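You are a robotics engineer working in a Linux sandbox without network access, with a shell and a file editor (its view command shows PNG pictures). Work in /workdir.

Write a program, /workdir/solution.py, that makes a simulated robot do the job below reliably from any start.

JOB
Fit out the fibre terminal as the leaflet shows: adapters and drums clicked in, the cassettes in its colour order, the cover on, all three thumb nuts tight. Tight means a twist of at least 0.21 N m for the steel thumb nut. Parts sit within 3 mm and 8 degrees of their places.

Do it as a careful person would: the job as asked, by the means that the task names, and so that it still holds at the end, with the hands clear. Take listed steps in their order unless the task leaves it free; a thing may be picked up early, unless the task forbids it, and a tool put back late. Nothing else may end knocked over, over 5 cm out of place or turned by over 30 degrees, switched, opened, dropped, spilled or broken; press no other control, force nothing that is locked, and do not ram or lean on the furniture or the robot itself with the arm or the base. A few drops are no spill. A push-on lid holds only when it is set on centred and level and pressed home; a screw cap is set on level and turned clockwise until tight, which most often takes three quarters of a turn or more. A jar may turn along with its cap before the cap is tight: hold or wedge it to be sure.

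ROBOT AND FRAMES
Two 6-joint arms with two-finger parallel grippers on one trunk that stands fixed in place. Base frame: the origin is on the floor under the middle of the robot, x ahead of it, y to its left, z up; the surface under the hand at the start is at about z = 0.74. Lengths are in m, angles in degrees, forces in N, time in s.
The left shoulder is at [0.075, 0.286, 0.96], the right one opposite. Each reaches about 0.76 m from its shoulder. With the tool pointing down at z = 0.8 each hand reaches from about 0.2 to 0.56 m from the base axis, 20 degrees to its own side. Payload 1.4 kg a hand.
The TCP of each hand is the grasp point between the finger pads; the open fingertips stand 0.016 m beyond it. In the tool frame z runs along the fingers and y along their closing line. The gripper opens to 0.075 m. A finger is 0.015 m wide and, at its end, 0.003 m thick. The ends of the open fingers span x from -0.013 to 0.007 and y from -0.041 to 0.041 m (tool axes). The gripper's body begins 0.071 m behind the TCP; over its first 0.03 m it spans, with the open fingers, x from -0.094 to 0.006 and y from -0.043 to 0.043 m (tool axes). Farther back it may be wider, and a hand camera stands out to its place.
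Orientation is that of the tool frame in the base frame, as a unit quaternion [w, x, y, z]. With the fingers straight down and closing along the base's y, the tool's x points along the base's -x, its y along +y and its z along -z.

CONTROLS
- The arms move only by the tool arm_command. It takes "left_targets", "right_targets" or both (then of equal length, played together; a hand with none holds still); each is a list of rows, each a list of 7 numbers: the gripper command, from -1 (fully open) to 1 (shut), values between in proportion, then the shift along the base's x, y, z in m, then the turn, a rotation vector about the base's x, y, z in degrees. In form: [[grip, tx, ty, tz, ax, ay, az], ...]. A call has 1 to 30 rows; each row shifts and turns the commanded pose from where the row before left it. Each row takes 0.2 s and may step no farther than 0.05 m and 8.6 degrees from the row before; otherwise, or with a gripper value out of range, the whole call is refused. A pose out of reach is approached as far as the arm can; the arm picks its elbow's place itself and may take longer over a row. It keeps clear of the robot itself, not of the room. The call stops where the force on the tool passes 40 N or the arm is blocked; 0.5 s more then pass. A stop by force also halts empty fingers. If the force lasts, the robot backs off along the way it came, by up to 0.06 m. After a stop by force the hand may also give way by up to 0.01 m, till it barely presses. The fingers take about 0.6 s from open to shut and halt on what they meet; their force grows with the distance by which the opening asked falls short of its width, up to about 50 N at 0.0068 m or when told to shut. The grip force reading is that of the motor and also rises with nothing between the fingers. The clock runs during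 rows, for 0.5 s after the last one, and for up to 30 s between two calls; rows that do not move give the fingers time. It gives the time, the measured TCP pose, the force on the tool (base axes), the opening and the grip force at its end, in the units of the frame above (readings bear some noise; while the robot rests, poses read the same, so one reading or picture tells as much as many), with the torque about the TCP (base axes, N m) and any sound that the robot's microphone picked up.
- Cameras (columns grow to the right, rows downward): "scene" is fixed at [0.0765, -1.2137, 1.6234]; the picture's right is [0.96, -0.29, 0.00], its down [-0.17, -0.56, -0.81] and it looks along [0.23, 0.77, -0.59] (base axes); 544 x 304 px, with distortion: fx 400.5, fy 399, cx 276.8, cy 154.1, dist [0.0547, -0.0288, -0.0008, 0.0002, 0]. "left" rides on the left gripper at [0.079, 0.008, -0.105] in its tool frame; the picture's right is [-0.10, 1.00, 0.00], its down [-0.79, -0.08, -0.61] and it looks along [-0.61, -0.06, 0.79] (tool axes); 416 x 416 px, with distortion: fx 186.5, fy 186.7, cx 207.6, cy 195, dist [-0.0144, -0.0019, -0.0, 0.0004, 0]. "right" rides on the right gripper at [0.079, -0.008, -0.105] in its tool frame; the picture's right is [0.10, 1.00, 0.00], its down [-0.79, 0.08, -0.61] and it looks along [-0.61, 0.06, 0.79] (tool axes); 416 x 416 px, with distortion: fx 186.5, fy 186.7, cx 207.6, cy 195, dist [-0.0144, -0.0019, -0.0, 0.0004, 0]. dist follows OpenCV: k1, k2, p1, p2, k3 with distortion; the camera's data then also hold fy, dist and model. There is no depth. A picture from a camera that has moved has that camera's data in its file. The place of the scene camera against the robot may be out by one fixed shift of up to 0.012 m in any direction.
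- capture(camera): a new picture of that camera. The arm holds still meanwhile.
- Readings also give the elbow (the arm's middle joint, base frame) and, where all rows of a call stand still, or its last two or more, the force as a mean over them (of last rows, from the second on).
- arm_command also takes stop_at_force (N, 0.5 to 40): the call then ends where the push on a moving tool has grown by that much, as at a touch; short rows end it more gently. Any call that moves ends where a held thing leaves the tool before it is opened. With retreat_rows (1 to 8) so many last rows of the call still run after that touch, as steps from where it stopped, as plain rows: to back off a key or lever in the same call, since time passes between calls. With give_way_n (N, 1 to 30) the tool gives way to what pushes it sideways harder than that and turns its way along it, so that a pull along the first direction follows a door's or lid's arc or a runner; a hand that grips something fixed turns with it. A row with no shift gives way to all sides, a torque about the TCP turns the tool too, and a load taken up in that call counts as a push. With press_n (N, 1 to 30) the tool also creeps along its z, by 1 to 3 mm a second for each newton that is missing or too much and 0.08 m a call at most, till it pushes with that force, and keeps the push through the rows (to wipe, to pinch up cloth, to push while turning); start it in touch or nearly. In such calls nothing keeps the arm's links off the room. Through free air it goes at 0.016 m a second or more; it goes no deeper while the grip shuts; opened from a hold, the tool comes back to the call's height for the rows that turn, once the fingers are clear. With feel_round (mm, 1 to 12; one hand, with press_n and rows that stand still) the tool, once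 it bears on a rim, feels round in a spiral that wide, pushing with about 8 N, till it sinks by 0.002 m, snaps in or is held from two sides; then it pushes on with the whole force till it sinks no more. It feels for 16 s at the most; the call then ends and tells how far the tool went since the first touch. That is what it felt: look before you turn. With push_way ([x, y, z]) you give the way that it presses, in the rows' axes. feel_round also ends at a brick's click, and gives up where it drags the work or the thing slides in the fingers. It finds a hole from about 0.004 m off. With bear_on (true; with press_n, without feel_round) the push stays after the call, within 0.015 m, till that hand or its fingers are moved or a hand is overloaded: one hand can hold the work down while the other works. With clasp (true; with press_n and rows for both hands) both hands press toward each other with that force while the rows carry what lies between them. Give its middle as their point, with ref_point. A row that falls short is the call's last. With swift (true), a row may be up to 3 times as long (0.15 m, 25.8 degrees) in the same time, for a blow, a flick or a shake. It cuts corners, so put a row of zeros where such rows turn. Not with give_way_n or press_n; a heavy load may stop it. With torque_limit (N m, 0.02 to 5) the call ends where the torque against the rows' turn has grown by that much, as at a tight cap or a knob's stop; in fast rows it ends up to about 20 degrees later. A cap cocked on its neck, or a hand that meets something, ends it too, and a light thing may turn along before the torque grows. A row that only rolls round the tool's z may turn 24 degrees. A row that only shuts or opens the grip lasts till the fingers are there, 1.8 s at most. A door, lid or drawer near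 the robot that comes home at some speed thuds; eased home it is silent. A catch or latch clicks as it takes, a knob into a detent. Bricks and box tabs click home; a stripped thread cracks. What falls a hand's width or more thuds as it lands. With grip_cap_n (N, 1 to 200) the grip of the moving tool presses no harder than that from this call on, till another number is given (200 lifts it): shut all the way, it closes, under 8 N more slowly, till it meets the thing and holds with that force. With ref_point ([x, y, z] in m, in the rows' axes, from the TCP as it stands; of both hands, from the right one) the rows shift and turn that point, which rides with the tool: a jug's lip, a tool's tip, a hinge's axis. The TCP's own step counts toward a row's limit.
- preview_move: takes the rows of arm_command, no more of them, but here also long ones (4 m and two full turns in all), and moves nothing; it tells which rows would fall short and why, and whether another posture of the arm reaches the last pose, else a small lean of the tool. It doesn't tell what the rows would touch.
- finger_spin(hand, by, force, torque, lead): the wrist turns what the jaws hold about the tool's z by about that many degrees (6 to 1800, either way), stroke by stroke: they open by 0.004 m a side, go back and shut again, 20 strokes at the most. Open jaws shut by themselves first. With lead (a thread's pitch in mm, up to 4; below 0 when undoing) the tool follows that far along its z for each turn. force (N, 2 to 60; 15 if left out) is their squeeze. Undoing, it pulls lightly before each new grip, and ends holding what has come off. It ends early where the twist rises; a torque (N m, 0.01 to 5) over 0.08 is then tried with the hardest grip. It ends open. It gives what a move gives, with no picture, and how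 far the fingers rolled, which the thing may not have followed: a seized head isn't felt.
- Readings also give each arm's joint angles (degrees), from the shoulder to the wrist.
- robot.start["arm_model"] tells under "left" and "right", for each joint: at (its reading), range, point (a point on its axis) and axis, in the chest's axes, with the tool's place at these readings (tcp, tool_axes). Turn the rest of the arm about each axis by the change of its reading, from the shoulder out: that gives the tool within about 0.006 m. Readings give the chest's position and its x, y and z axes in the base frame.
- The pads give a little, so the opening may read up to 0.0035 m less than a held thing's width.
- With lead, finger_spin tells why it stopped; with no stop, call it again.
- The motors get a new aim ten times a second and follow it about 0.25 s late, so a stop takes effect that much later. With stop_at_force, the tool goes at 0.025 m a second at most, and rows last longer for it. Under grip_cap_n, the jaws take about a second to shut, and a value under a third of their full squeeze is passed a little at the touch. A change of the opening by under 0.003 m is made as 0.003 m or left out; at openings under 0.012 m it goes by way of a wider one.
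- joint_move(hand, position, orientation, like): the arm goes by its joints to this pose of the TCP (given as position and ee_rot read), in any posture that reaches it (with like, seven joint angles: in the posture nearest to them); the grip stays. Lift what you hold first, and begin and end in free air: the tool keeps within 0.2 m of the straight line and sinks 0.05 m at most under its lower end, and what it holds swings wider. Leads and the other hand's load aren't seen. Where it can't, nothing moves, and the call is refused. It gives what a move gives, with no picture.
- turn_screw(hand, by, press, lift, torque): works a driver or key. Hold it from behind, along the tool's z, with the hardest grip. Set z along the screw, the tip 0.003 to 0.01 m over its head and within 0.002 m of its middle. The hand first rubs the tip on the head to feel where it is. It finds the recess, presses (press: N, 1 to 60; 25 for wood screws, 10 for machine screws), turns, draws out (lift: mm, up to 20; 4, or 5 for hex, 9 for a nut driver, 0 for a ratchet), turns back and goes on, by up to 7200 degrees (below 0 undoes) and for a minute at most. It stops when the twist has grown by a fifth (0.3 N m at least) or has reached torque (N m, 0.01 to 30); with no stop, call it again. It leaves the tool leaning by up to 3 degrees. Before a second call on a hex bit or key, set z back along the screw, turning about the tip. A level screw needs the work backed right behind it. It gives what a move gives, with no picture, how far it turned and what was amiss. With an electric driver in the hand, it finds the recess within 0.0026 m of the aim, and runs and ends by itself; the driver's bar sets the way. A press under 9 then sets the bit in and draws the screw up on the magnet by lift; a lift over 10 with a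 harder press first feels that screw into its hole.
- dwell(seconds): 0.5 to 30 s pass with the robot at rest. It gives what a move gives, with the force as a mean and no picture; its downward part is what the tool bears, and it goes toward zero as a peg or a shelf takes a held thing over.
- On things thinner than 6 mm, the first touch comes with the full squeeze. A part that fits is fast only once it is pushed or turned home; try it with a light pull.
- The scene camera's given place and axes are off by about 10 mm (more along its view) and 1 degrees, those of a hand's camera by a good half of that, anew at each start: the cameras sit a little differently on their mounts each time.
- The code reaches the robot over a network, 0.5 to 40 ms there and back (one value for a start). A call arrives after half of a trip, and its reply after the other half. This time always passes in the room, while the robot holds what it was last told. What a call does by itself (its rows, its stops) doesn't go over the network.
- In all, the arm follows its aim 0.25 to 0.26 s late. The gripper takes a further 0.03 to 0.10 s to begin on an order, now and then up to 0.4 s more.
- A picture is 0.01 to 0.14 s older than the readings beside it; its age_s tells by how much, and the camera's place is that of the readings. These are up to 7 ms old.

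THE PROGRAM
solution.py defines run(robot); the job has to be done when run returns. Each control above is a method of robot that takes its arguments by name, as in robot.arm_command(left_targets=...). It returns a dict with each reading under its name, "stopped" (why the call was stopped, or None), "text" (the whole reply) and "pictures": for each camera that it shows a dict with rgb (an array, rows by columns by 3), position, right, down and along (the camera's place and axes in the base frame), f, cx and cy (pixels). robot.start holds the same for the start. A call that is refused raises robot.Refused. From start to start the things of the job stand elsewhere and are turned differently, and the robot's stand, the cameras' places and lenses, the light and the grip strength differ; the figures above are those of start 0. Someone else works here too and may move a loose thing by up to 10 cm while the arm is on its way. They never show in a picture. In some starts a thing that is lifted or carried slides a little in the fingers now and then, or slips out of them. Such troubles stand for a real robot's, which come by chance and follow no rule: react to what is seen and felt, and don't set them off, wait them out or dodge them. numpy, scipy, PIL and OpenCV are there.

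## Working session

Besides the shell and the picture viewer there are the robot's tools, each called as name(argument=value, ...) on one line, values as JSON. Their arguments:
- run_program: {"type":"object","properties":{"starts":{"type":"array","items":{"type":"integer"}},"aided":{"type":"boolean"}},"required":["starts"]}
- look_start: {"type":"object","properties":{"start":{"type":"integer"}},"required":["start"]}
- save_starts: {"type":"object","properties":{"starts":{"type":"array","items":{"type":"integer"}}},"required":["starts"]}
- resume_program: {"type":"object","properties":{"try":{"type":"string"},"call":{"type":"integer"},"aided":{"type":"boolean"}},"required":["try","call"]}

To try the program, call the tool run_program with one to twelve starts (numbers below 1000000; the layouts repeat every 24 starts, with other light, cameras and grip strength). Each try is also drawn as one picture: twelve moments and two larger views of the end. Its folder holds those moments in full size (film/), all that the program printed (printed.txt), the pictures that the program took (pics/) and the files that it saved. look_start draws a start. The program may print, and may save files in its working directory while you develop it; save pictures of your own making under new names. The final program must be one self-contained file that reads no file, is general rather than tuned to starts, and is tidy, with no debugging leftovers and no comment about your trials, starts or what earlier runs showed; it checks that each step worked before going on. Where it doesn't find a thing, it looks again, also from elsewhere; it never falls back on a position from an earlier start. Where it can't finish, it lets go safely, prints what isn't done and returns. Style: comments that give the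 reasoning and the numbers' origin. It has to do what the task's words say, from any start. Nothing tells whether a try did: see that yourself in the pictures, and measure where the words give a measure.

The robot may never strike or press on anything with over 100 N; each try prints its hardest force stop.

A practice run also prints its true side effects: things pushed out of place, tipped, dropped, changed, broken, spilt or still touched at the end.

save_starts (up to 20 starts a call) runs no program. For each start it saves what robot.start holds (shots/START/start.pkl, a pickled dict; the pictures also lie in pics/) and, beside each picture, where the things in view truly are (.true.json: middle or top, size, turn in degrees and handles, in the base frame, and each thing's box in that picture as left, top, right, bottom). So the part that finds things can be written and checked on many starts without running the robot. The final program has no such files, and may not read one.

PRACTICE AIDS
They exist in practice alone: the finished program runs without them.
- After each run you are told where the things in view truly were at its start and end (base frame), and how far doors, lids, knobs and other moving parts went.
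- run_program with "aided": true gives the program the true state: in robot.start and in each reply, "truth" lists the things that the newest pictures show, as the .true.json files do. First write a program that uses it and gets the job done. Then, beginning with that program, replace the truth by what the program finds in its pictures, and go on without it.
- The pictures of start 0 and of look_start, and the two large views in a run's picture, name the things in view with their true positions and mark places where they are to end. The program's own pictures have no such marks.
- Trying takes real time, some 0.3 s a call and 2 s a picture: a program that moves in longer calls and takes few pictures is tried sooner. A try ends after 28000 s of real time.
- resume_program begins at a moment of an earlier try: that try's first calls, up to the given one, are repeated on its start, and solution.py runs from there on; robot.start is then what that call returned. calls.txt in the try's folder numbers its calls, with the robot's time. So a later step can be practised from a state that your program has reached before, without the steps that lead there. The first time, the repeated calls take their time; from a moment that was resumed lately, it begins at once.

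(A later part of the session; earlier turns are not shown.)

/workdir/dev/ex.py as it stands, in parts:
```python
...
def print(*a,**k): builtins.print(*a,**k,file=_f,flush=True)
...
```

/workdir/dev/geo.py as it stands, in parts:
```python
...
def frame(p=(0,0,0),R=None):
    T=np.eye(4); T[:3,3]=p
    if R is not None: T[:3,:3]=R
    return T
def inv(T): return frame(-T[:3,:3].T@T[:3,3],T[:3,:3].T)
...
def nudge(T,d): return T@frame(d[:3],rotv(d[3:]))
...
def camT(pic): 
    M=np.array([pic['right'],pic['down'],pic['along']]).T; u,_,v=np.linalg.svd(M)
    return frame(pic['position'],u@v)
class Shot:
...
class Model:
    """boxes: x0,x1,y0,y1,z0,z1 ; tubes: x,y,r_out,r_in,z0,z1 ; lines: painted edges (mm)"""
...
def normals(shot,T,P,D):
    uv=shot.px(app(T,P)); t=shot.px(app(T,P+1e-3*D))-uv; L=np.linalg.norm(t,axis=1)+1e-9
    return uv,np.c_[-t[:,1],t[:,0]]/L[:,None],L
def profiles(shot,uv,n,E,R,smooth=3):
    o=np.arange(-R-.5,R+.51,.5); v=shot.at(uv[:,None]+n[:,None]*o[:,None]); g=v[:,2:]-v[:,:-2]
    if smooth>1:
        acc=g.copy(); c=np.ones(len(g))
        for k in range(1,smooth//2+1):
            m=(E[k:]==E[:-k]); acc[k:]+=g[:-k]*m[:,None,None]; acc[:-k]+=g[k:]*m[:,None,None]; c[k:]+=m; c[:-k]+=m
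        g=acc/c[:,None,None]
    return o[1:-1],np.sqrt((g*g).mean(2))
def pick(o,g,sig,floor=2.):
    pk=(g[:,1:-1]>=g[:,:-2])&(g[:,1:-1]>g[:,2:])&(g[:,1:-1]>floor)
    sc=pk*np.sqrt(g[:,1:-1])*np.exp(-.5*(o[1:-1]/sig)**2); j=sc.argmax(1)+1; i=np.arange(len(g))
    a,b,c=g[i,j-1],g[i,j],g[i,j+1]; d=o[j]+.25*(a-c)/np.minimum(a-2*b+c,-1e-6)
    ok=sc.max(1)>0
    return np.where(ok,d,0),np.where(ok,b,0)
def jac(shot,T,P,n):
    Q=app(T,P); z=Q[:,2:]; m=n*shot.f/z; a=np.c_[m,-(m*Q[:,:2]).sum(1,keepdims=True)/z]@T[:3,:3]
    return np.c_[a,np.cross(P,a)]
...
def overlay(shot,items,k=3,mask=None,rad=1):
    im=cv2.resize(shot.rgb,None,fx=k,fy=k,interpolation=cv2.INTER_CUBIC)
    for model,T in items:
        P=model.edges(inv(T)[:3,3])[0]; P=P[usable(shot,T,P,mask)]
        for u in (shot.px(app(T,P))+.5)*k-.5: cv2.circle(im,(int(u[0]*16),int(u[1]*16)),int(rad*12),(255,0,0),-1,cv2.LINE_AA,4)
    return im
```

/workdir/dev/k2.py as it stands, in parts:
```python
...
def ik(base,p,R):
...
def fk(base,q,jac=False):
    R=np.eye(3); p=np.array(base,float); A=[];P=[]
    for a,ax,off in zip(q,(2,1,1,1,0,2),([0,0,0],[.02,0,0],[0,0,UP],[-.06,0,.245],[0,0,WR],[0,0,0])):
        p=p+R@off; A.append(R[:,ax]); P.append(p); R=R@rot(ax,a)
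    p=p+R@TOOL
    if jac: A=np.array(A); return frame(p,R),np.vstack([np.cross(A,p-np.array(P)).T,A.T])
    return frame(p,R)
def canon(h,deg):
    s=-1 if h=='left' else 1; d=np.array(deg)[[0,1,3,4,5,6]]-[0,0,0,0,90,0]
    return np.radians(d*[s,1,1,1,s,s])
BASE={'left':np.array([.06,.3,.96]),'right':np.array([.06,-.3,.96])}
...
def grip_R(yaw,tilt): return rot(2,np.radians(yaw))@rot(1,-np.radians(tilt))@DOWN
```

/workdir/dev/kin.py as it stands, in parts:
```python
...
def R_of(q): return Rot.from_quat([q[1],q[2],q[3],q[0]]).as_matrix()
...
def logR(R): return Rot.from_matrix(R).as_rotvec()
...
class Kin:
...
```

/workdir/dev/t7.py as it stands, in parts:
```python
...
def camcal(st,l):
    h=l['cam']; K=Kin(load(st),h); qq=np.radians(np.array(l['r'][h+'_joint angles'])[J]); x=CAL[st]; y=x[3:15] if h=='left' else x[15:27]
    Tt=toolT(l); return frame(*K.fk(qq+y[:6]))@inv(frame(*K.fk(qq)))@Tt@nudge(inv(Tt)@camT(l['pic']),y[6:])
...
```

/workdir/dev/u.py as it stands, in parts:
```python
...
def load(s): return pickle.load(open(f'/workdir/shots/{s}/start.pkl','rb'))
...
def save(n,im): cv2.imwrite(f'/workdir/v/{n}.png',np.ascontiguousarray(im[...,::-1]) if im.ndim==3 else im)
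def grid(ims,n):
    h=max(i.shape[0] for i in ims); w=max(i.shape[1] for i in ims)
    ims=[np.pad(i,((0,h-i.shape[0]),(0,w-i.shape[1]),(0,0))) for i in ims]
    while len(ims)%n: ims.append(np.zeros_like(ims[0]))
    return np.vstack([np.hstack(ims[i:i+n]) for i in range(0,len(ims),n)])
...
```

```bash
cd /workdir/dev; export OMP_NUM_THREADS=1 OPENBLAS_NUM_THREADS=1; cat > t8.py <<'EOF'
from k2 import *; import pickle
np.set_printoptions(precision=2,suppress=True,linewidth=190)
B=BASE['right']
for st in (0,24,48):
    L=pickle.load(open(f'../runs/008_start{st}/log.pkl','rb'))
    E=[];TA=[];DQ=[]
    for i,l in enumerate(L):
        qc=ik(B,l['C'][:3,3],l['C'][:3,:3])[0]; q=ik(B,l['T'][:3,3],l['T'][:3,:3])[0]; T,Jm=fk(B,q,True); l['e']=np.degrees(qc-q); l['tau']=-Jm.T@l['F']; l['qq']=q; l['qc']=qc
        if st==0 and (i<16 or i>=76): print(i,l['tag'],'e',l['e'],'tau',l['tau'],'p',l['T'][:3,3]*1e3,'F',l['F'][:3],l['stopped'] and l['stopped'][:60],round(l['t'],1))
    for a,b in ((0,38),(38,76)):
        E=np.array([l['e'] for l in L[a:b]]); TA=np.array([l['tau'] for l in L[a:b]])
        print(st,'e lo',np.percentile(E,8,0),'hi',np.percentile(E,92,0))
        f=[np.polyfit(np.radians(E[:,j]),TA[:,j],1) for j in range(6)]; print('  K',np.array(f).T[0],'off',np.array(f).T[1],'res',np.array([np.std(TA[:,j]-np.polyval(f[j],np.radians(E[:,j]))) for j in range(6)]))
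EOF
python t8.py
```

```text
0 jm e [-0.08  0.56 -0.81  0.36  0.11 -0.08] tau [ 0.09 -0.74 -1.43 -0.98 -0.07 -0.01] p [ 448.4 -299.1  920.4] F [-4.5 -0.2 -1.6] None 1.1
1 still e [ 0.04  0.13  0.05  0.05 -0.   -0.08] tau [ 0.32  0.01  0.22  0.21 -0.17  0.03] p [ 450.5 -300.2  921. ] F [ 1.  -0.8  0. ] None 2.2
2 step e [ 0.18  0.5  -0.56  0.56  0.01 -0.1 ] tau [ 0.18 -0.24 -0.76 -0.65 -0.1  -0.01] p [ 446.3 -297.7  913.3] F [-2.8 -0.4 -0.3] None 3.6
3 still e [ 0.14  0.42 -0.5   0.47  0.01 -0.14] tau [-0.15  0.14 -0.09 -0.18  0.04 -0.03] p [ 446.1 -297.4  913.1] F [-0.8  0.4  0.4] None 4.8
4 step e [ 0.32 -0.04  0.12 -0.26  0.41  0.04] tau [-0.2  -0.14 -0.11 -0.    0.11 -0.02] p [ 449.  -294.6  912.9] F [-0.2  0.5 -0.4] None 5.7
5 step e [ 0.23  0.14  0.   -0.29  0.19 -0.01] tau [-0.16 -0.19 -0.5  -0.4   0.07 -0.03] p [ 449.  -294.7  912.9] F [-1.8  0.4 -0.3] None 6.5
6 step e [-0.15 -0.7   0.59 -0.47  0.02  0.34] tau [-0.22  0.05  0.63  0.65  0.07  0.03] p [ 450.3 -304.4  915. ] F [ 2.7  0.4 -0.2] None 7.6
7 step e [ 0.25 -0.21 -0.01 -0.13 -0.19  0.06] tau [ 0.27 -1.1  -1.53 -0.84 -0.2   0.05] p [ 450.7 -298.5  912.2] F [-4.1 -0.7 -2.5] None 8.5
8 step e [ 0.1  -0.36  0.06  0.08 -0.01  0.39] tau [ 0.57  0.38  0.68  0.45 -0.25  0.08] p [ 450.9 -297.2  912.7] F [ 2.1 -1.5  0.8] None 9.3
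9 still e [ 0.1  -0.46  0.19 -0.06 -0.01  0.39] tau [-0.06  0.06  0.43  0.43 -0.    0.02] p [ 450.8 -297.2  912.6] F [ 1.7  0.1 -0.1] None 10.4
10 step e [-0.11  0.   -0.44  0.11  0.26  0.12] tau [ 0.3   0.35  1.55  1.4  -0.09  0.05] p [ 460.7 -316.1  912.6] F [ 6.  -1.1  0.3] None 11.6
11 step e [-0.04 -0.23 -0.22 -0.11  0.05  0.05] tau [-0.49 -0.32 -0.61 -0.41  0.2  -0.  ] p [ 457.9 -315.4  912.6] F [-1.9  1.2 -0.7] None 12.5
12 step e [-0.1  -0.08 -0.12  0.11 -0.14  0.04] tau [-0.12 -0.22 -0.39 -0.25  0.05  0.01] p [ 458.  -316.3  912.3] F [-1.2  0.3 -0.5] None 13.2
13 step e [ 0.05 -0.06 -0.33  0.53  0.27  0.12] tau [-0.08 -0.86 -1.19 -0.6   0.07  0.02] p [ 438.8 -329.5  923.3] F [-3.1  0.4 -2.2] None 14.4
14 step e [-0.08 -0.3   0.02  0.19  0.37  0.12] tau [ 0.1   0.14  1.45  1.48 -0.06  0.01] p [ 435.9 -333.4  928.8] F [ 5.8 -0.8 -0.3] None 15.3
15 still e [-0.04 -0.24 -0.11  0.37  0.37  0.04] tau [ 0.21 -0.09  0.42  0.5  -0.1   0.04] p [ 436.1 -333.6  928.6] F [ 2.  -0.8 -0.4] None 16.5
76 jm e [0.2  0.12 0.3  0.45 0.1  0.43] tau [ 0.27  0.03 -0.09 -0.11 -0.13  0.01] p [ 322.  -623.5  901.6] F [-0.8  0.   0.1] None 76.4
77 down e [ 0.16 -0.05  0.96 -0.5  -0.03  0.39] tau [ 0.11  0.73  1.52  1.08 -0.01  0.03] p [ 322.  -623.5  803.3] F [ 2.8 -3.8  0.1] None 77.7
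78 press e [ 0.12  0.01  0.76 -0.45 -0.08  0.24] tau [ 0.07  0.37  0.2  -0.02 -0.01  0.02] p [ 321.7 -622.8  792.9] F [-0.1 -0.2  0.9] None 78.7
79 press e [ 0.11  0.26  0.23 -0.28 -0.14  0.24] tau [ 0.45  0.51  0.3  -0.03 -0.15  0.03] p [ 320.6 -621.7  782.8] F [-0.6 -0.9  1.3] None 79.6
80 press e [ 0.15  0.35  0.1  -0.28 -0.04  0.27] tau [-0.2   0.13  0.11  0.01  0.11 -0.06] p [ 320.3 -621.3  772.9] F [0.6 0.2 0.3] None 80.5
81 press e [ 0.16  0.11  0.44 -0.39 -0.04  0.28] tau [ 0.03 -0.07 -0.26 -0.24 -0.04  0.03] p [ 320.8 -622.1  762.4] F [-0.6  0.5  0.3] None 81.5
82 press e [ 0.16  0.86  0.32 -0.87 -0.08  0.29] tau [ 0.04  1.41  0.53 -0.26 -0.03  0.01] p [ 320.7 -622.2  757.6] F [-0.4  0.3  3.8] None 82.4
83 press e [ 0.16  2.05  0.45 -2.19 -0.08  0.28] tau [ 0.38  2.94  1.1  -0.59 -0.17  0.01] p [ 320.6 -622.   757.1] F [-1.2  0.1  8. ] None 83.4
84 press e [ 0.18  3.23  0.59 -3.5  -0.08  0.3 ] tau [-0.04  3.87  1.21 -1.   -0.03 -0.01] p [ 320.5 -622.1  756.6] F [-1.2  1.6 11. ] None 84.3
85 press e [ 0.19  4.46  0.59 -4.74 -0.08  0.31] tau [-0.04  4.95  1.75 -1.09 -0.04 -0.02] p [ 320.4 -622.1  756. ] F [-1.   1.4 13.7] None 85.2
86 press e [ 0.15  5.55  0.77 -6.11 -0.14  0.28] tau [ 0.5   6.16  1.59 -1.91 -0.31  0.04] p [ 320.6 -622.2  755.1] F [-3.8  2.7 18.1] None 86.2
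87 press e [ 0.14  6.29  1.69 -8.38 -0.23  0.26] tau [ 0.45  8.28  3.04 -1.66 -0.29  0.08] p [ 320.5 -622.3  754.8] F [-2.6  1.3 22.4] None 87.1
88 press e [  0.17   7.24   2.17 -10.22  -0.2    0.29] tau [ 0.29  9.14  3.07 -2.03 -0.21  0.04] p [ 320.4 -622.4  754.3] F [-3.3  2.8 25. ] None 88.1
89 press e [  0.13   8.23   2.57 -11.97  -0.27   0.14] tau [ 0.53 10.74  3.72 -2.3  -0.33  0.04] p [ 320.7 -622.5  753.8] F [-3.8  2.6 29.1] None 89.0
90 up e [-0.1  -0.17 -0.45  0.12 -0.28 -0.09] tau [-0.01 -0.23 -0.3  -0.13  0.01 -0.02] p [ 319.6 -618.4  847.2] F [-0.5  0.7 -0.5] None 91.2
91 saf e [-0.    6.13  0.42 -6.33 -0.4   0.12] tau [ 0.14  0.05 -0.3  -0.31 -0.09  0.04] p [ 320.3 -621.1  758.2] F [-1.1  0.7  0.7] stopped in row 13 (right hand): the force on the tool change 96.4
92 still e [ 0.06  6.1   0.54 -6.47 -0.3   0.08] tau [-0.32  0.19 -0.17 -0.24  0.13 -0.03] p [ 320.2 -621.2  758.4] F [-0.1  1.3  0.9] None 97.1
93 pressn e [ 0.06  5.95  0.42 -6.1  -0.24  0.08] tau [-0.22  3.53  1.26 -0.74  0.04  0.01] p [ 320.5 -621.3  756.7] F [-0.5  1.3  9.7] None 98.7
94 still e [ 0.06  5.95  0.42 -6.1  -0.24  0.08] tau [ 0.43  3.35  1.06 -0.82 -0.23  0.06] p [ 320.5 -621.3  756.7] F [-2.   0.7  9.4] None 99.4
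95 up e [-0.12  1.88  1.82 -3.89 -0.37 -0.11] tau [ 0.24 -0.49 -0.4  -0.08 -0.11  0.02] p [ 320.2 -619.2  822.1] F [-0.9  0.2 -1.1] None 100.6
96 jm e [ 0.23 -0.41  0.52 -0.12 -0.02  0.25] tau [ 0.27  0.22  1.22  0.91 -0.14  0.04] p [ 340.7 -622.7  899.7] F [ 2.3 -3.5  0.1] None 101.6
97 down e [ 0.17  0.48 -0.29  0.24 -0.03  0.36] tau [ 0.32  0.89  1.38  0.71 -0.12  0.07] p [ 340.  -621.4  802.3] F [ 1.3 -2.7  1.2] None 102.9
98 press e [ 0.26  0.21 -0.04  0.09  0.02  0.33] tau [ 0.3   0.22  0.11  0.   -0.13  0.05] p [ 339.9 -622.   791.4] F [-0.6 -0.4  0.6] None 103.9
99 press e [ 0.23  0.42 -0.   -0.15  0.01  0.3 ] tau [ 0.22  0.36  0.29  0.07 -0.09  0.07] p [ 340.  -621.8  782.8] F [-0.3 -0.6  0.9] None 104.8
100 press e [ 0.26  0.28  0.07 -0.09 -0.    0.22] tau [ 0.35  0.26  0.47  0.25 -0.16  0.06] p [ 340.1 -622.2  772.2] F [ 0.1 -1.4  0.2] None 105.7
101 press e [ 0.28  0.34 -0.19  0.11  0.01  0.24] tau [-0.08  0.08  0.12  0.06  0.02  0.01] p [ 339.5 -621.7  761.7] F [ 0.3 -0.1  0.1] None 106.7
102 press e [ 0.2   1.32 -0.09 -0.82 -0.07  0.18] tau [ 0.32  1.6   0.08 -0.39 -0.09  0.02] p [ 340.1 -621.8  758.1] F [-2.6  1.8  5.5] None 107.6
103 press e [ 0.24  2.77  0.06 -2.42 -0.06  0.21] tau [ 0.    2.89  0.24 -0.65  0.06 -0.02] p [ 339.9 -621.9  757.3] F [-3.4  3.8  9.8] None 108.6
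104 press e [ 0.27  4.18  0.31 -4.23 -0.    0.23] tau [ 0.41  5.06  0.06 -1.37 -0.06  0.01] p [ 339.8 -621.9  756.4] F [-7.5  7.  17.7] None 109.5
105 press e [ 0.29  5.69  0.36 -5.79 -0.02  0.14] tau [ 0.68  7.    0.61 -1.52 -0.17  0.04] p [ 339.8 -622.1  755.6] F [-9.3  8.1 23.6] None 110.4
106 press e [ 0.49  7.25  0.32 -7.38  0.39  0.11] tau [ 0.94  9.28  1.08 -1.82 -0.2   0.05] p [ 339.5 -622.3  754.9] F [-11.8  10.   30.8] None 111.4
107 press e [  0.49   9.18   0.88 -10.74   1.19  -0.09] tau [ 0.31  0.26  0.17  0.05 -0.07  0.  ] p [ 340.4 -619.5  757.6] F [-0.5 -0.5  0.6] stopped in row 2 (right hand): the force on the tool passed  112.5
108 up e [  0.44   3.18   6.96 -10.94   0.69  -0.15] tau [ 0.02 -0.5  -0.63 -0.27  0.01 -0.03] p [ 339.6 -620.1  897.1] F [-0.7  0.8 -1.2] None 114.7
109 saf e [ 0.55  8.56  0.69 -9.45  0.6   0.18] tau [ 0.18 -0.01  0.13  0.08 -0.08  0.04] p [ 338.8 -621.2  763.6] F [ 0.  -0.7 -0.2] None 121.0
110 still e [ 0.54  8.57  0.72 -9.48  0.6   0.17] tau [ 0.09  0.04  0.07  0.01 -0.03 -0.  ] p [ 338.9 -621.2  763.7] F [ 0.  -0.3  0.1] None 121.7
111 pressn e [  0.49   6.86   2.4  -10.98   0.61  -0.07] tau [ 0.24  3.5  -0.27 -1.25  0.   -0.02] p [ 339.2 -620.7  757.3] F [-5.8  5.7 12.7] None 123.3
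112 still e [  0.49   6.86   2.4  -10.98   0.61  -0.07] tau [-0.16  2.99 -0.27 -1.12  0.12 -0.03] p [ 339.2 -620.7  757.3] F [-4.4  5.5 11. ] None 124.0
113 up e [ 0.32  2.19  4.78 -7.56  0.5  -0.23] tau [ 0.53 -0.31 -0.27 -0.06 -0.2   0.05] p [ 343.8 -624.5  830.6] F [-1.1 -0.6 -0.8] None 125.2
0 e lo [-0.14 -0.49 -0.56 -0.29 -0.17 -0.15] hi [0.25 0.5  0.27 0.47 0.34 0.31]
  K [  8.    14.83  13.49 -20.15   6.33   3.36] off [ 0.07 -0.11 -0.03  0.02 -0.04  0.01] res [0.23 0.4  0.77 0.59 0.1  0.03]
0 e lo [-0.23 -0.4  -0.69 -0.29 -0.32 -0.26] hi [0.17 0.58 0.25 0.46 0.16 0.28]
  K [25.1  24.3   4.64 73.01 -4.86  5.01] off [ 0.01 -0.08 -0.05 -0.2  -0.01 -0.01] res [0.22 0.71 1.15 0.82 0.07 0.07]
24 e lo [-0.16 -0.76 -0.24 -0.57 -0.45 -0.15] hi [0.29 0.3  0.7  0.1  0.25 0.29]
  K [ 40.99 -17.76  65.6  -45.29   8.51   4.73] off [-0.07 -0.09 -0.3  -0.14  0.02 -0.01] res [0.24 0.46 0.96 0.78 0.11 0.05]
24 e lo [-0.27 -0.53 -0.98 -0.41 -0.43 -0.36] hi [0.16 0.53 0.49 0.82 0.23 0.16]
  K [ 45.37 -11.83  15.88  24.18   8.88   3.28] off [ 0.03 -0.03  0.16  0.1   0.    0.02] res [0.35 0.64 1.16 0.96 0.11 0.09]
48 e lo [-0.21 -0.3  -0.6  -0.44 -0.25 -0.24] hi [0.19 0.45 0.4  0.39 0.28 0.24]
  K [ 28.47  -5.48  41.36 -15.91   9.28   3.04] off [-0.03 -0.08 -0.14 -0.12  0.01 -0.01] res [0.22 0.31 0.72 0.63 0.09 0.04]
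48 e lo [-0.18 -0.49 -0.38 -0.3  -0.3  -0.34] hi [0.16 0.35 0.3  0.3  0.18 0.28]
  K [ 57.8    3.89 -54.6   90.94   5.28   7.64] off [ 0.11 -0.04 -0.02  0.01 -0.03  0.01] res [0.21 0.58 1.   0.74 0.09 0.07]
```

```bash
cd /workdir/dev; export OMP_NUM_THREADS=1 OPENBLAS_NUM_THREADS=1; cat > t8.py <<'EOF'
from k2 import *; from u import *
np.set_printoptions(precision=2,suppress=True,linewidth=190)
B=BASE['right']; ims=[]
for st in (0,24,48):
    L=pickle.load(open(f'../runs/008_start{st}/log.pkl','rb'))[:76]
    qc=np.degrees([ik(B,l['C'][:3,3],l['C'][:3,:3])[0] for l in L]); q=np.degrees([l['q'] for l in L]); q2=np.degrees([ik(B,l['T'][:3,3],l['T'][:3,:3])[0] for l in L])
    for j in range(6):
        im=np.full((260,260,3),255,'u1'); cv2.line(im,(130,0),(130,260),(200,200,200)); 
        for y in (-1,-.5,0,.5,1): cv2.line(im,(0,int(130-y*110)),(260,int(130-y*110)),(200,200,200))
        for i in range(1,76):
            if L[i]['tag']=='jm': continue
            cv2.circle(im,(int(130+40*(qc[i,j]-q[i-1,j])),int(130-110*(qc[i,j]-q[i,j]))),2,(0,160,0) if L[i]['tag']=='still' else (255,0,0) if i<38 else (0,0,255),-1)
        cv2.rectangle(im,(0,0),(259,259),(0,0,0)); ims.append(im)
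    print(np.std(q-q2,0),np.std([(l['T'][:3,3]-l['C'][:3,3])*1e3 for l in L],0))
save('a',grid(ims,6))
print(L[3]['text']); print(pickle.load(open(f'../runs/008_start0/log.pkl','rb'))[93]['text'])
EOF
python t8.py
```

```text
[0.04 0.07 0.12 0.1  0.05 0.05] [1.01 1.39 2.4 ]
[0.04 0.08 0.13 0.09 0.06 0.05] [1.1  1.47 2.42]
[0.04 0.07 0.11 0.1  0.05 0.05] [0.95 1.31 2.29]
time: 4.4
left_position: [0.3179, 0.1004, 0.9699]
left_ee_rot: [0.001, 0.002, 1.0, -0.003]
left_contact_force: [-0.4, -0.3, -0.1]
left_mean force: [-0.1, -0.05, -0.31]
left_moment: [-0.02, -0.02, 0.0]
left_grip_width: 0.0749
left_grasp_force: 0.0
left_joint angles: [33.4, 19.6, 0.0, 83.9, 76.3, 89.8, 33.1]
left_elbow: [0.1512, 0.2401, 1.2092]
right_position: [0.4467, -0.2974, 0.9138]
right_ee_rot: [-0.027, -0.004, 1.0, 0.008]
right_contact_force: [-0.7, -0.1, -0.2]
right_mean force: [-1.53, -0.13, -0.04]
right_moment: [-0.03, -0.01, 0.02]
right_grip_width: 0.0
right_grasp_force: 35.3
right_joint angles: [0.0, 40.5, 0.0, 65.4, 77.1, 89.1, -0.4]
right_elbow: [0.2519, -0.3, 1.161]
right joints allow a turn about the tool's z of: [120.0, -120.0]
chest position: [-0.0, 0.0, 0.9601]
chest axes: [[1.0, 0.0, 0.0], [0.0, 1.0, 0.0], [0.0, 0.0, 1.0]]
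time: 98.7
left_position: [0.2647, 0.0676, 0.9698]
left_ee_rot: [0.001, 0.002, 1.0, -0.003]
left_contact_force: [-0.1, -0.9, -0.3]
left_mean force: [0.06, -0.23, -0.04]
left_moment: [0.03, -0.02, 0.0]
left_grip_width: 0.0749
left_grasp_force: 0.0
left_joint angles: [42.9, 14.7, 0.0, 90.3, 74.7, 89.7, 42.8]
left_elbow: [0.1241, 0.2409, 1.2149]
right_position: [0.3205, -0.6213, 0.7567]
right_ee_rot: [0.001, 0.342, 0.94, -0.003]
right_contact_force: [-0.5, 1.3, 9.7]
right_mean force: [-1.24, 0.68, 6.94]
right_moment: [0.04, -0.02, 0.04]
right_grip_width: 0.0
right_grasp_force: 34.3
right_joint angles: [-49.8, 53.8, 0.0, 78.0, 47.9, 90.3, -9.9]
right_elbow: [0.21, -0.4779, 1.1159]
right joints allow a turn about the tool's z of: [130.0, -110.0]
chest position: [-0.0001, 0.0002, 0.9599]
chest axes: [[1.0, 0.0, 0.0001], [0.0, 1.0, -0.0002], [-0.0001, 0.0002, 1.0]]
```

View /workdir/v/a.png

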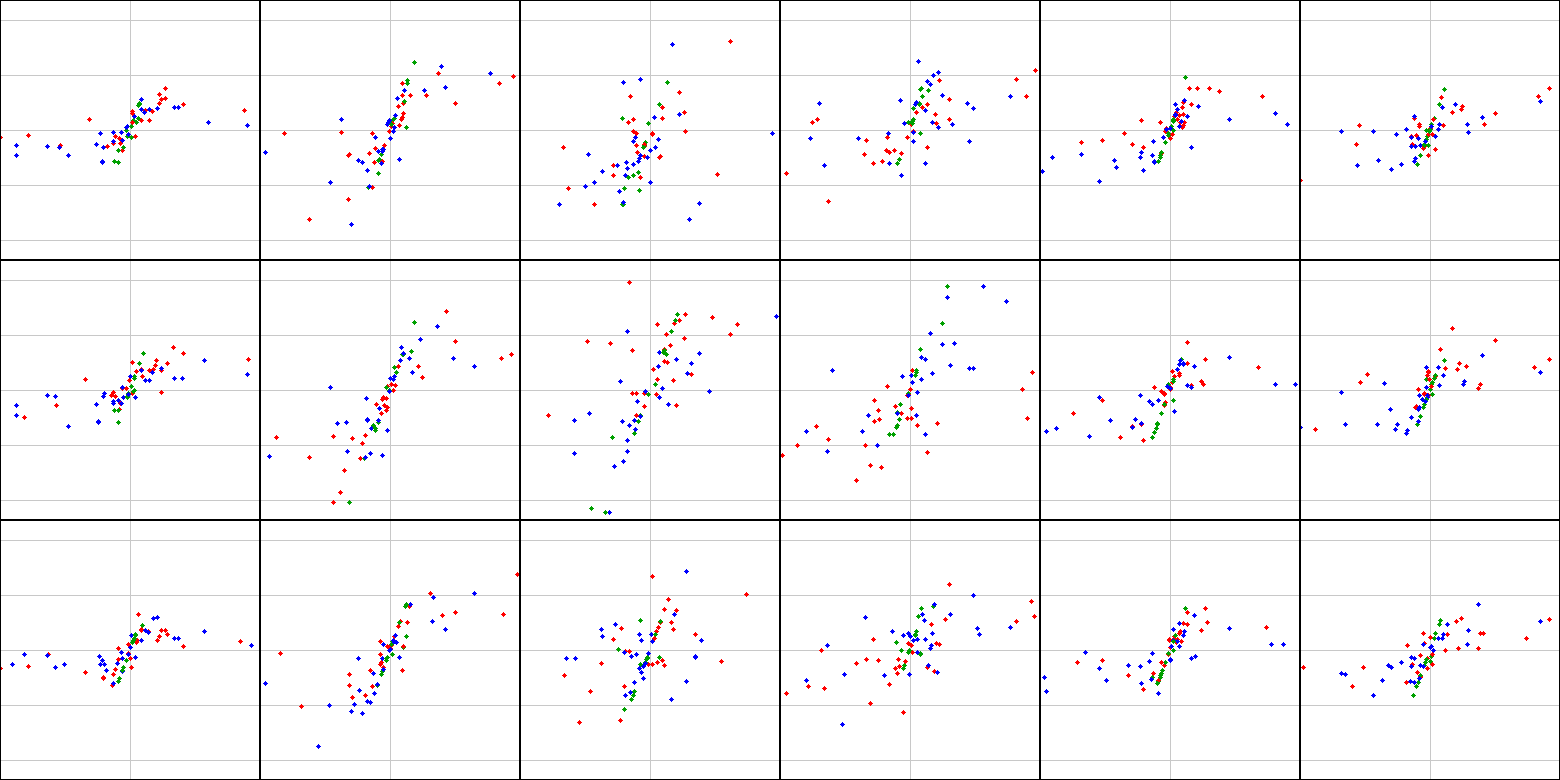

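```bash
cd /workdir/dev; export OMP_NUM_THREADS=1 OPENBLAS_NUM_THREADS=1
cat > t9.py <<'EOF'
from t4 import *
from kin import R_of
def toolT(l): h=l['cam']; return frame(l['r'][h+'_position'],R_of(l['r'][h+'_ee_rot']))
F0=dict(xb0=-8,xb1=-30,xb2=-48,t0=3,t1=5,t2=10,t3=18,x1=6.5,x2=6.5,x3=6.5,yi=0,yb1=0,yb2=0)
def fingers(w,xb0,xb1,xb2,t0,t1,t2,t3,x1,x2,x3,yi,yb1,yb2):
    L=[]
    for k in (-1,1):
        P=[(xb2,yb2,-42),(xb1,yb1,-15),(xb0,yi,16),(6.5,yi,16),(6.5,t0,16),(x1,t1,0),(x2,t2,-20),(x3,t3,-42)]
        P=[(x,k*(y+w/2),z) for x,y,z in P]; L+=list(zip(P,P[1:]))
    return L
if __name__=='__main__':
    CAL=pickle.load(open('cal.pkl','rb')); G=[]
    for st in CAL:
        L=pickle.load(open(f'../runs/007_start{st}/log.pkl','rb'))
        for h in ('left','right'):
            ls=[l for l in L if l['cam']==h and l['tag']=='housing']; y=CAL[st][3:15] if h=='left' else CAL[st][15:27]
            C=inv(toolT(ls[0]))@camT(ls[0]['pic']); V=[]
            ws=np.array([l['r'][h+'_grip_width'] for l in ls])*1e3
            if st==1: print(ws,C[:3,3])
            for w in np.unique((ws/3).round()):
                k=np.flatnonzero((ws/3).round()==w); pic=dict(ls[k[0]]['pic']); pic['rgb']=np.max([ls[i]['pic']['rgb'] for i in k],0); V.append((Shot(pic),ws[k].mean()))
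            G.append([st,h,C,inv(frame(nudge(C,y[6:])[:3,3],C[:3,:3])),V])
    par=dict(F0); keys=[k for k in par if k not in ('x1','x2','x3','yi')]; K=len(keys)
    for R in (8,6,4,3,2,2,1.5,1.5):
        rows=[]
        for gi,g in enumerate(G):
            for s,w in g[4]:
                if w<20: continue
                M=Model(lines=fingers(w,**par),step=1.5); T=g[3]; uv,n,Ln=normals(s,T,M.P,M.D); o,gr=profiles(s,uv,n,M.E,R); d,stg=pick(o,gr*gr/30,R*.8); Jm=jac(s,T,M.P,n)
                Jp=np.stack([((Model(lines=fingers(w,**{**par,k:par[k]+.01}),step=1.5,counts=M.counts).P-M.P)*Jm[:,:3]).sum(1)/.01 for k in keys],1)
                A=np.zeros((len(d),K+3*len(G))); A[:,:K]=Jp*(R<5); A[:,K+3*gi:K+3*gi+3]=Jm[:,:3]/1e3; rows.append((A,d,(stg>30)*np.minimum(Ln,1)))
        A,d,w0=[np.concatenate(a) for a in zip(*rows)]; x=np.zeros(A.shape[1])
        for it in range(5):
            r=d-A@x; w=w0/(1+(r/(R*.25 if it else R))**2)**1.5; x=np.linalg.solve(A.T@(A*w[:,None])+np.eye(len(x))*.05,A.T@(w*d))
        for k,dx in zip(keys,x): par[k]+=dx
        for gi,g in enumerate(G): g[3]=g[3]@frame(x[K+3*gi:K+3*gi+3]/1e3)
        print(R,np.median(abs(r[w0>0])))
    print({k:round(v,2) for k,v in par.items()})
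    for g in G:
        y=CAL[g[0]][3:15] if g[1]=='left' else CAL[g[0]][15:27]
        print(g[0],g[1],(inv(g[3])[:3,3]-g[2][:3,3])*1e3,(nudge(g[2],y[6:])[:3,3]-g[2][:3,3])*1e3)
    ims=[]
    for g in G[:2]+G[6:8]:
        s,w=g[4][-1]; ims.append(overlay(s,[(Model(lines=fingers(w,**par),step=3),g[3])],4)[::-1,::-1][480:1080,330:1330])
    save('a',grid(ims,2))
EOF
python t9.py
```

```text
[74.9 56.  37.8 18.9 74.5 56.7 37.8 18.5 74.5 56.7 37.4] [ 0.08  0.01 -0.1 ]
[74.9 56.  38.1 18.9 74.9 56.  38.1 18.9 74.9 56.  38.1] [ 0.08 -0.01 -0.1 ]
8 0.5268902264423703
6 0.5458411508101217
4 0.22695720275294481
3 0.2176721482518047
2 0.2112131567669107
2 0.20889228064399337
1.5 0.20602966355801092
1.5 0.20449343148677612
{'xb0': np.float64(-6.41), 'xb1': np.float64(-32.95), 'xb2': np.float64(-58.77), 't0': np.float64(2.77), 't1': np.float64(5.13), 't2': np.float64(10.99), 't3': np.float64(20.59), 'x1': 6.5, 'x2': 6.5, 'x3': 6.5, 'yi': 0, 'yb1': np.float64(1.11), 'yb2': np.float64(3.21)}
1 left [ 5.73 -0.96 -6.49] [ 4.68 -2.17 -5.77]
1 right [-7.66 -0.49 15.58] [-11.     0.02  13.35]
2 left [ 5.05 -2.34  3.36] [ 6.1  -0.59  2.68]
2 right [-6.52 -2.61 10.77] [-10.12  -3.87   7.6 ]
3 left [ 6.38  0.73 -2.09] [ 3.7   1.45 -5.17]
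3 right [ 2.81 -5.37  6.46] [-1.86 -4.28  3.99]
7 left [1.16 0.96 2.25] [-1.43 -0.17 -1.18]
7 right [-3.58  0.69  1.88] [-1.7  -0.07 -0.76]
9 left [-6.43  2.91  6.03] [-7.9   2.79  2.21]
9 right [ 0.3   1.77 -3.66] [ 0.3   3.08 -6.46]
12 left [-5.85  2.23  7.33] [-6.32  2.43  5.6 ]
12 right [-1.05  3.3  -0.23] [-4.84 -1.44  0.55]
13 left [ 0.2   3.72 10.36] [1.61 3.05 7.88]
13 right [0.82 1.36 0.05] [4.02 0.95 0.23]
14 left [-2.49 -3.07 -0.76] [ 1.36 -1.74  0.87]
14 right [-3.8   7.87 -0.55] [-7.02  6.72 -4.36]
17 left [-4.79 -2.53  8.89] [-4.41 -2.41  9.05]
17 right [-0.08  0.17 -2.69] [-2.98 -0.57 -6.86]
18 left [ 1.33 -3.96  3.65] [-2.78 -2.06  0.48]
18 right [-5.18 -3.3   1.81] [-5.21 -3.95  0.93]
22 left [4.95 0.79 0.11] [ 9.98 -0.67  0.99]
22 right [-3.98  3.89 19.06] [-4.17  4.38 10.88]
23 left [ 6.08  2.17 -5.38] [ 3.8   2.42 -8.32]
23 right [ 1.03 -0.01 -4.56] [ 2.83 -0.94 -2.45]
```

View /workdir/v/a.png

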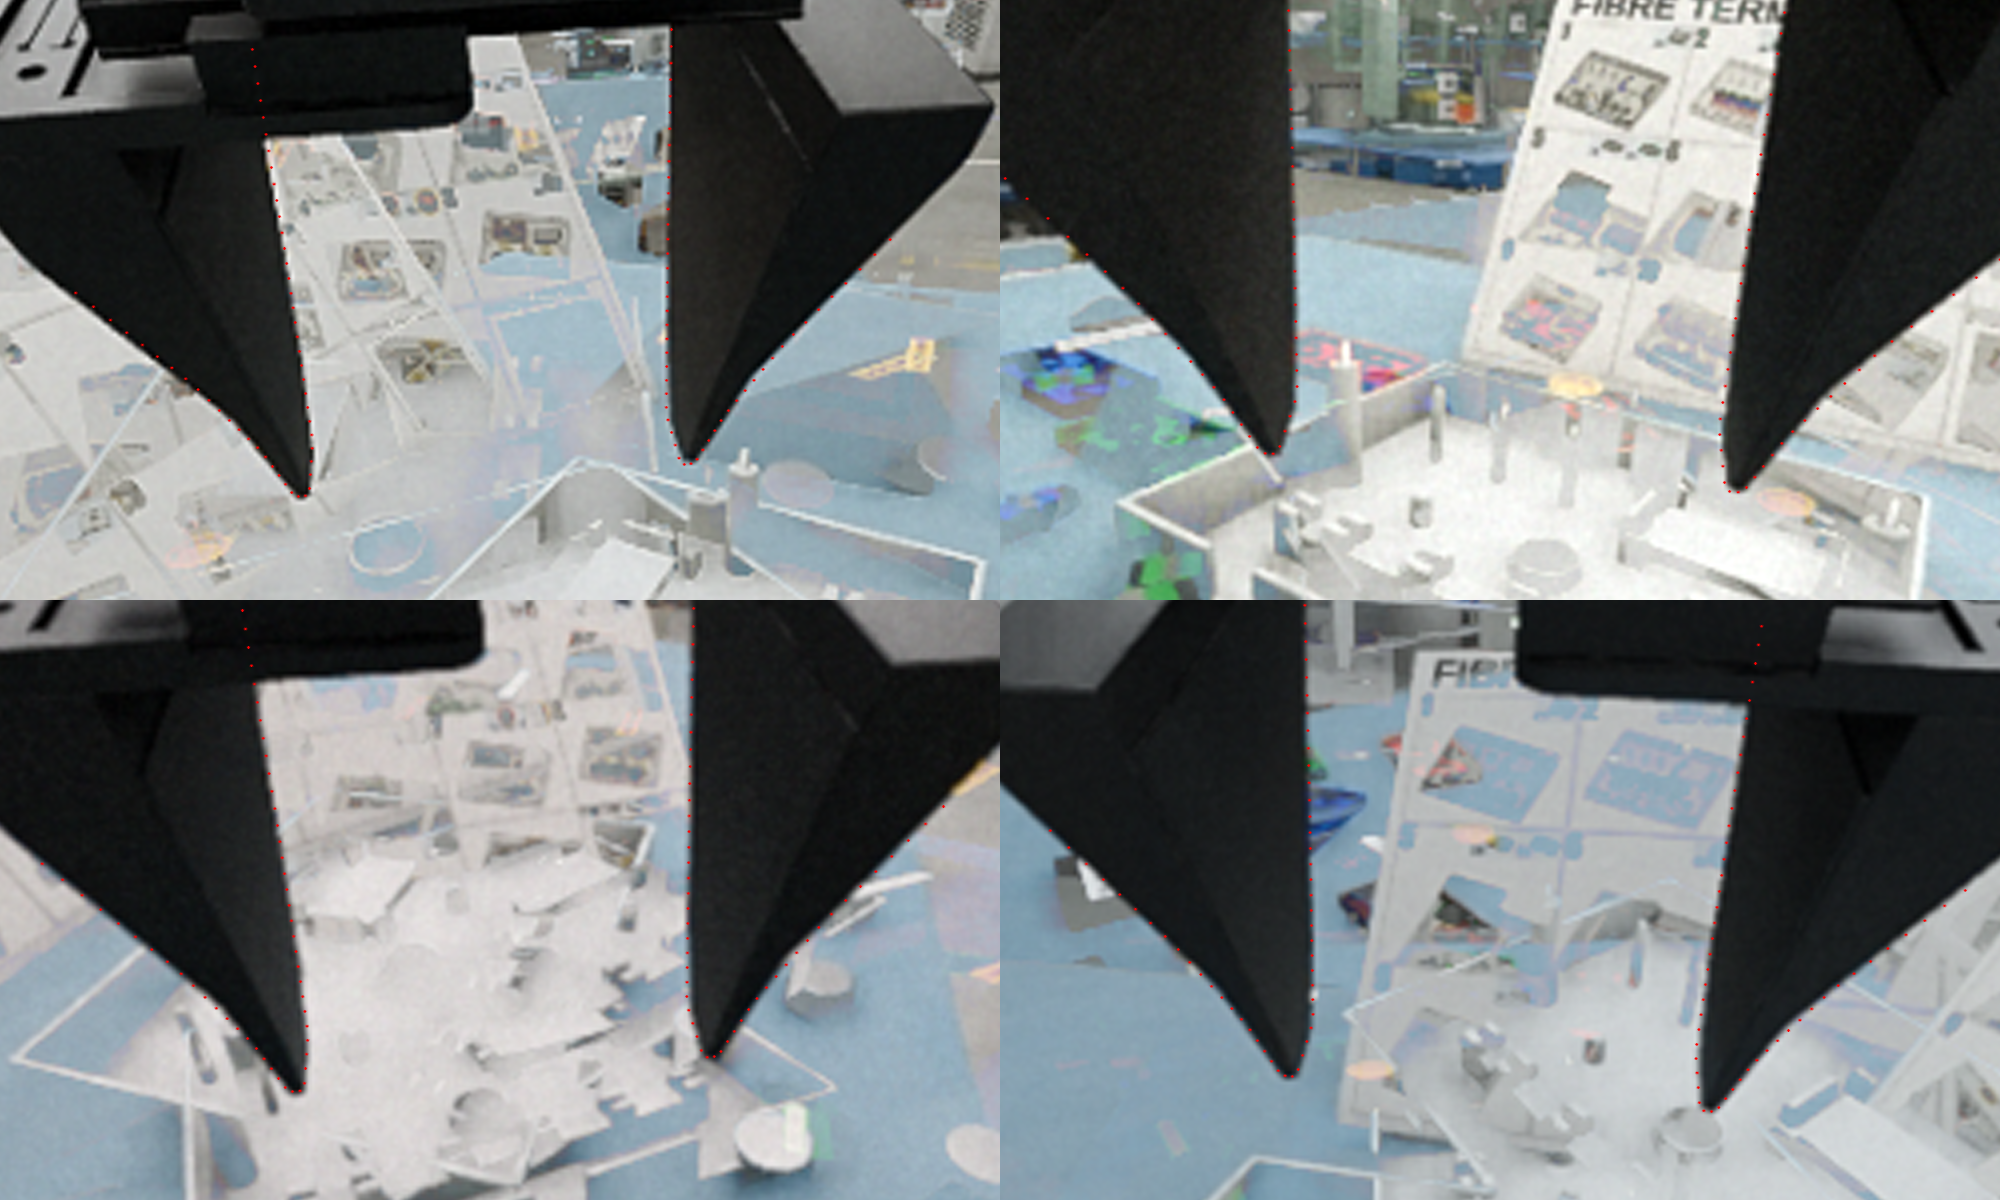

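```bash
cd /workdir/dev; export OMP_NUM_THREADS=1 OPENBLAS_NUM_THREADS=1; cat > t10.py <<'EOF'
from t7 import *
st=7; L=pickle.load(open(f'../runs/007_start{st}/log.pkl','rb')); ims=[]
B=[[62,100,-28,12,-130,-92],[-94,15,-45,45,-101,-66],[-75,-13,-30,30,-170,-101]]
for l in L[31:35]:
    s=Shot(l['pic']); C=camcal(st,l); K=Kin(load(st),'right'); qq=np.radians(np.array(l['r']['right_joint angles'])[J]); T=frame(*K.fk(qq+CAL[st][15:21]))
    ims.append(overlay(s,[(Model(B,step=3),inv(C)@T)],2,rad=.8)[::-1,::-1]); print((inv(T)@C)[:3,3])
save('a',grid(ims,2))
EOF
python t10.py
```

```text
[-0.02  0.31 -0.13]
[-0.02  0.3  -0.13]
[-0.3  -0.02 -0.14]
[-0.3  -0.02 -0.14]
```

View /workdir/v/a.png

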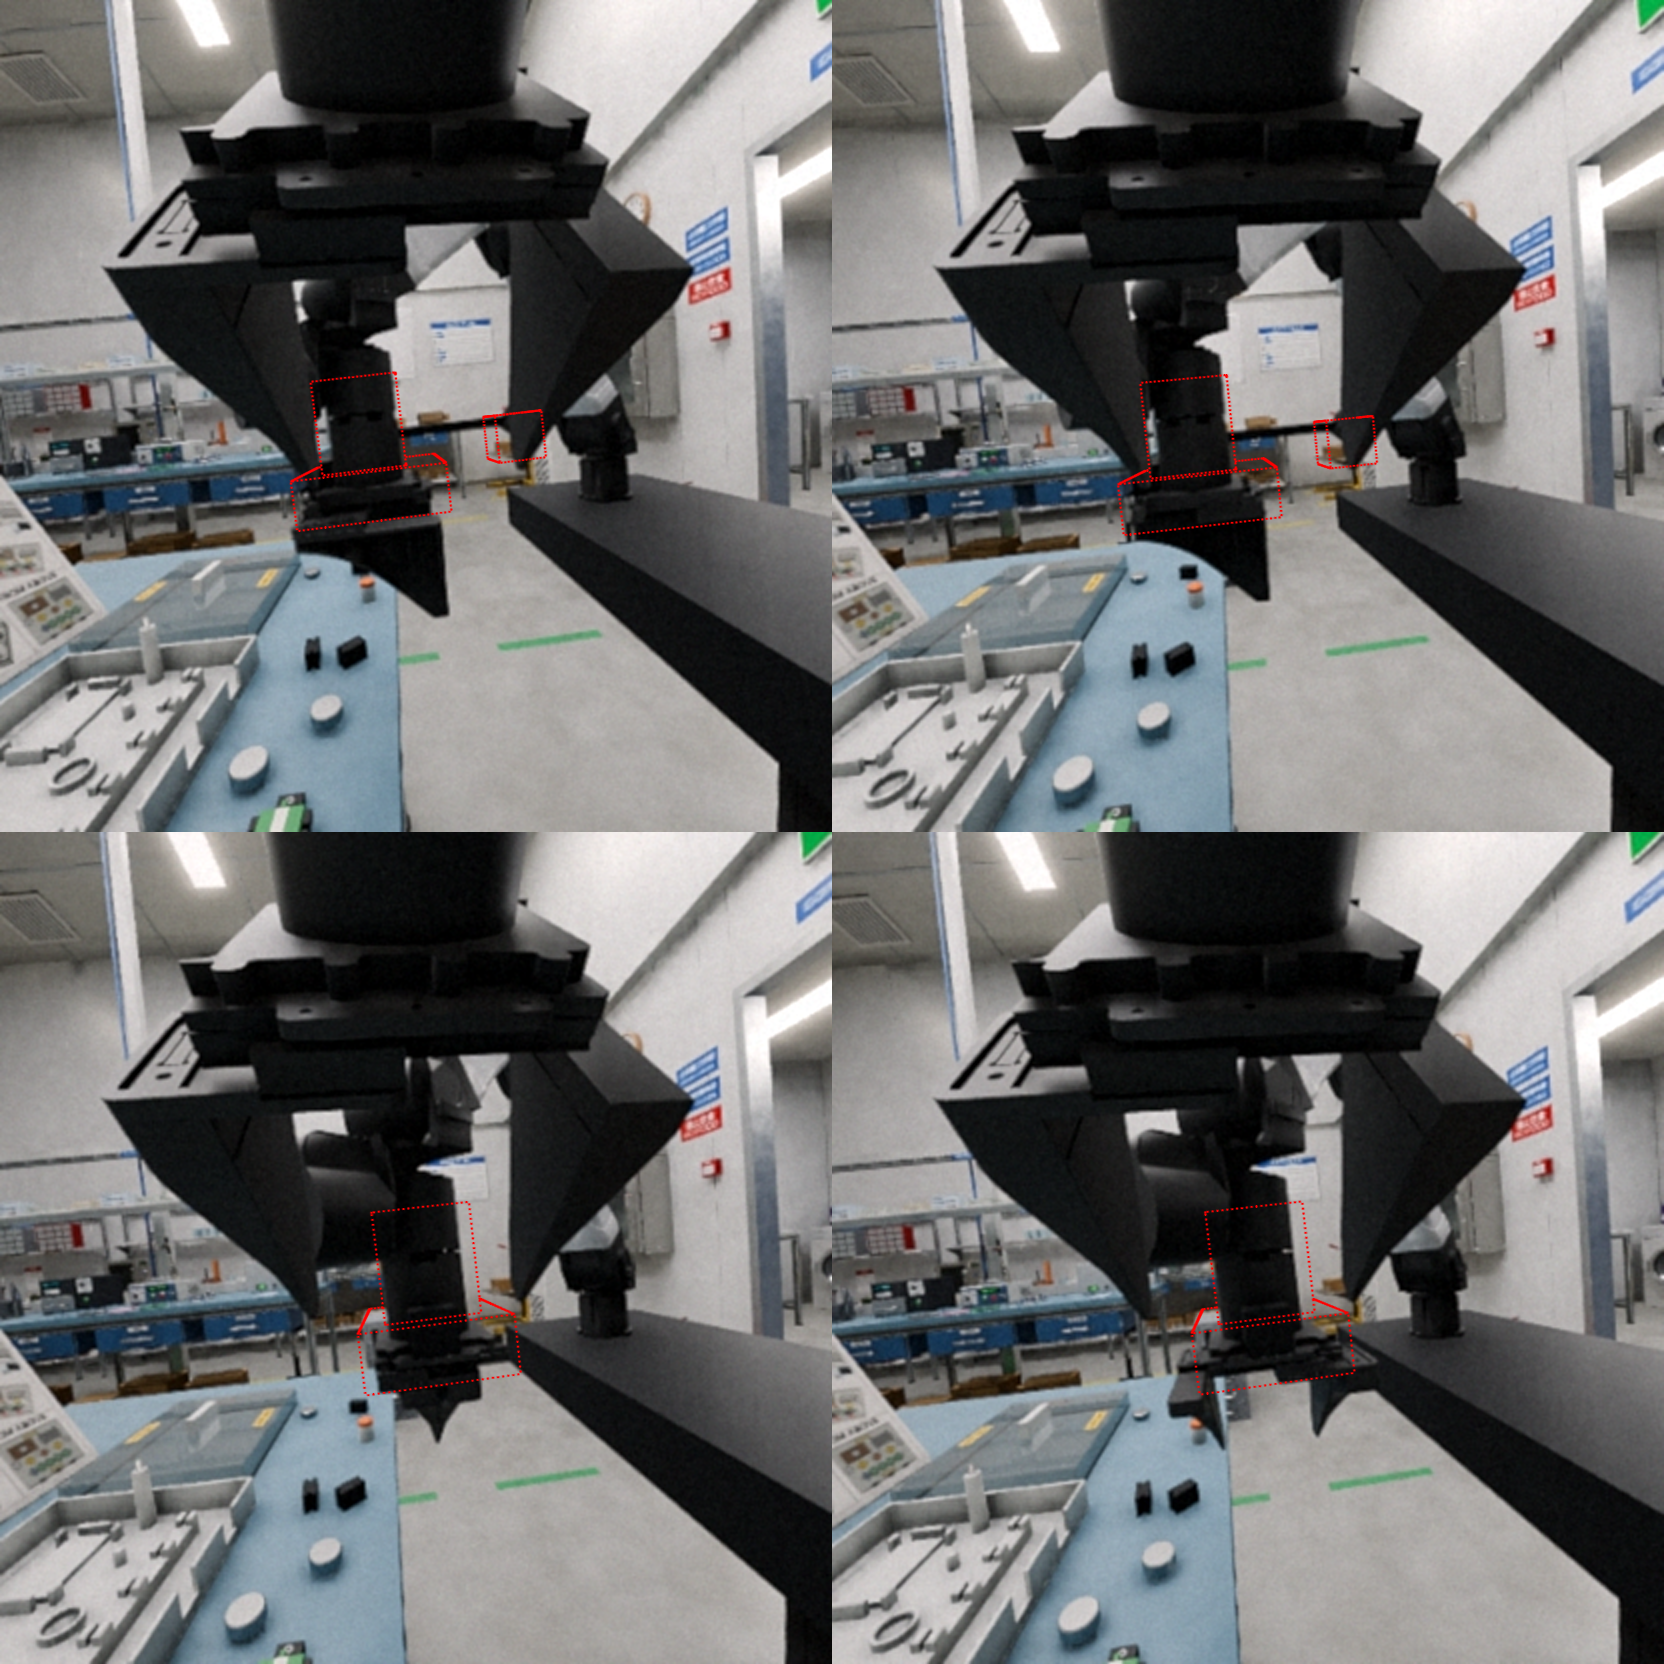

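```bash
cd /workdir; cat > solution.py <<'EOF'
import sys; sys.path.insert(0,'/workdir/dev')
from k2 import *
from kin import R_of
from scipy.spatial.transform import Rotation as Rot
import pickle
def run(robot):
    log=[]; h='right'; B=BASE[h]; st={'C':None}
    def rec(r,tag):
        log.append(dict(tag=tag,C=st['C'],q=canon(h,r[h+'_joint angles']),T=frame(r[h+'_position'],R_of(r[h+'_ee_rot'])),stopped=r['stopped'],t=r['time']))
    def go(Ts,tag,g=-1,**kw):
        rows=[]
        for T in Ts:
            C=st['C']; rows.append([g,*map(float,T[:3,3]-C[:3,3]),*map(float,np.degrees(logR(T[:3,:3]@C[:3,:3].T)))]); st['C']=T
        r=robot.arm_command(**{h+'_targets':rows},**kw); rec(r,tag); return r
    def jm(T,h=h):
        x=Rot.from_matrix(T[:3,:3]).as_quat(); r=robot.joint_move(hand=h,position=T[:3,3].tolist(),orientation=[x[3],*x[:3]]); st['C']=T; rec(r,'jm'); return r
    def cap(c=h): log[-1]['pic']=robot.capture(camera=c)['pictures'][c]
    jm(frame([.3,.42,.97],grip_R(0,0)),'left')
    T=frame([.52,-.16,.86],grip_R(0,10)); jm(T); q0=ik(B,T[:3,3],T[:3,:3])[0]; go([T],'still')
    for j in range(6):
        q=q0.copy()
        for k,d in enumerate([1]*6+[-1]*12+[1]*6):
            q[j]+=np.radians(.25)*d*(1.5 if j==2 else 1); go([fk(B,q)],j)
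            if k%6==5 or k==8: cap()
    jm(frame([.36,-.10,.95],grip_R(0,0)))
    for p,y in (([.28,.04,1.08],-90),([.27,.06,.99],-90)):
        jm(frame(p,grip_R(y,45)),'left'); cap('left')
    jm(frame([.3,.3,1.0],grip_R(-45,20)),'left')
    jm(frame([.36,-.12,.95],grip_R(-90,0)))
    jm(frame([.36,.12,1.08],grip_R(-90,45)),'left'); cap('left')
    pickle.dump(log,open('log.pkl','wb'))
EOF
```

```text
(no output)
```

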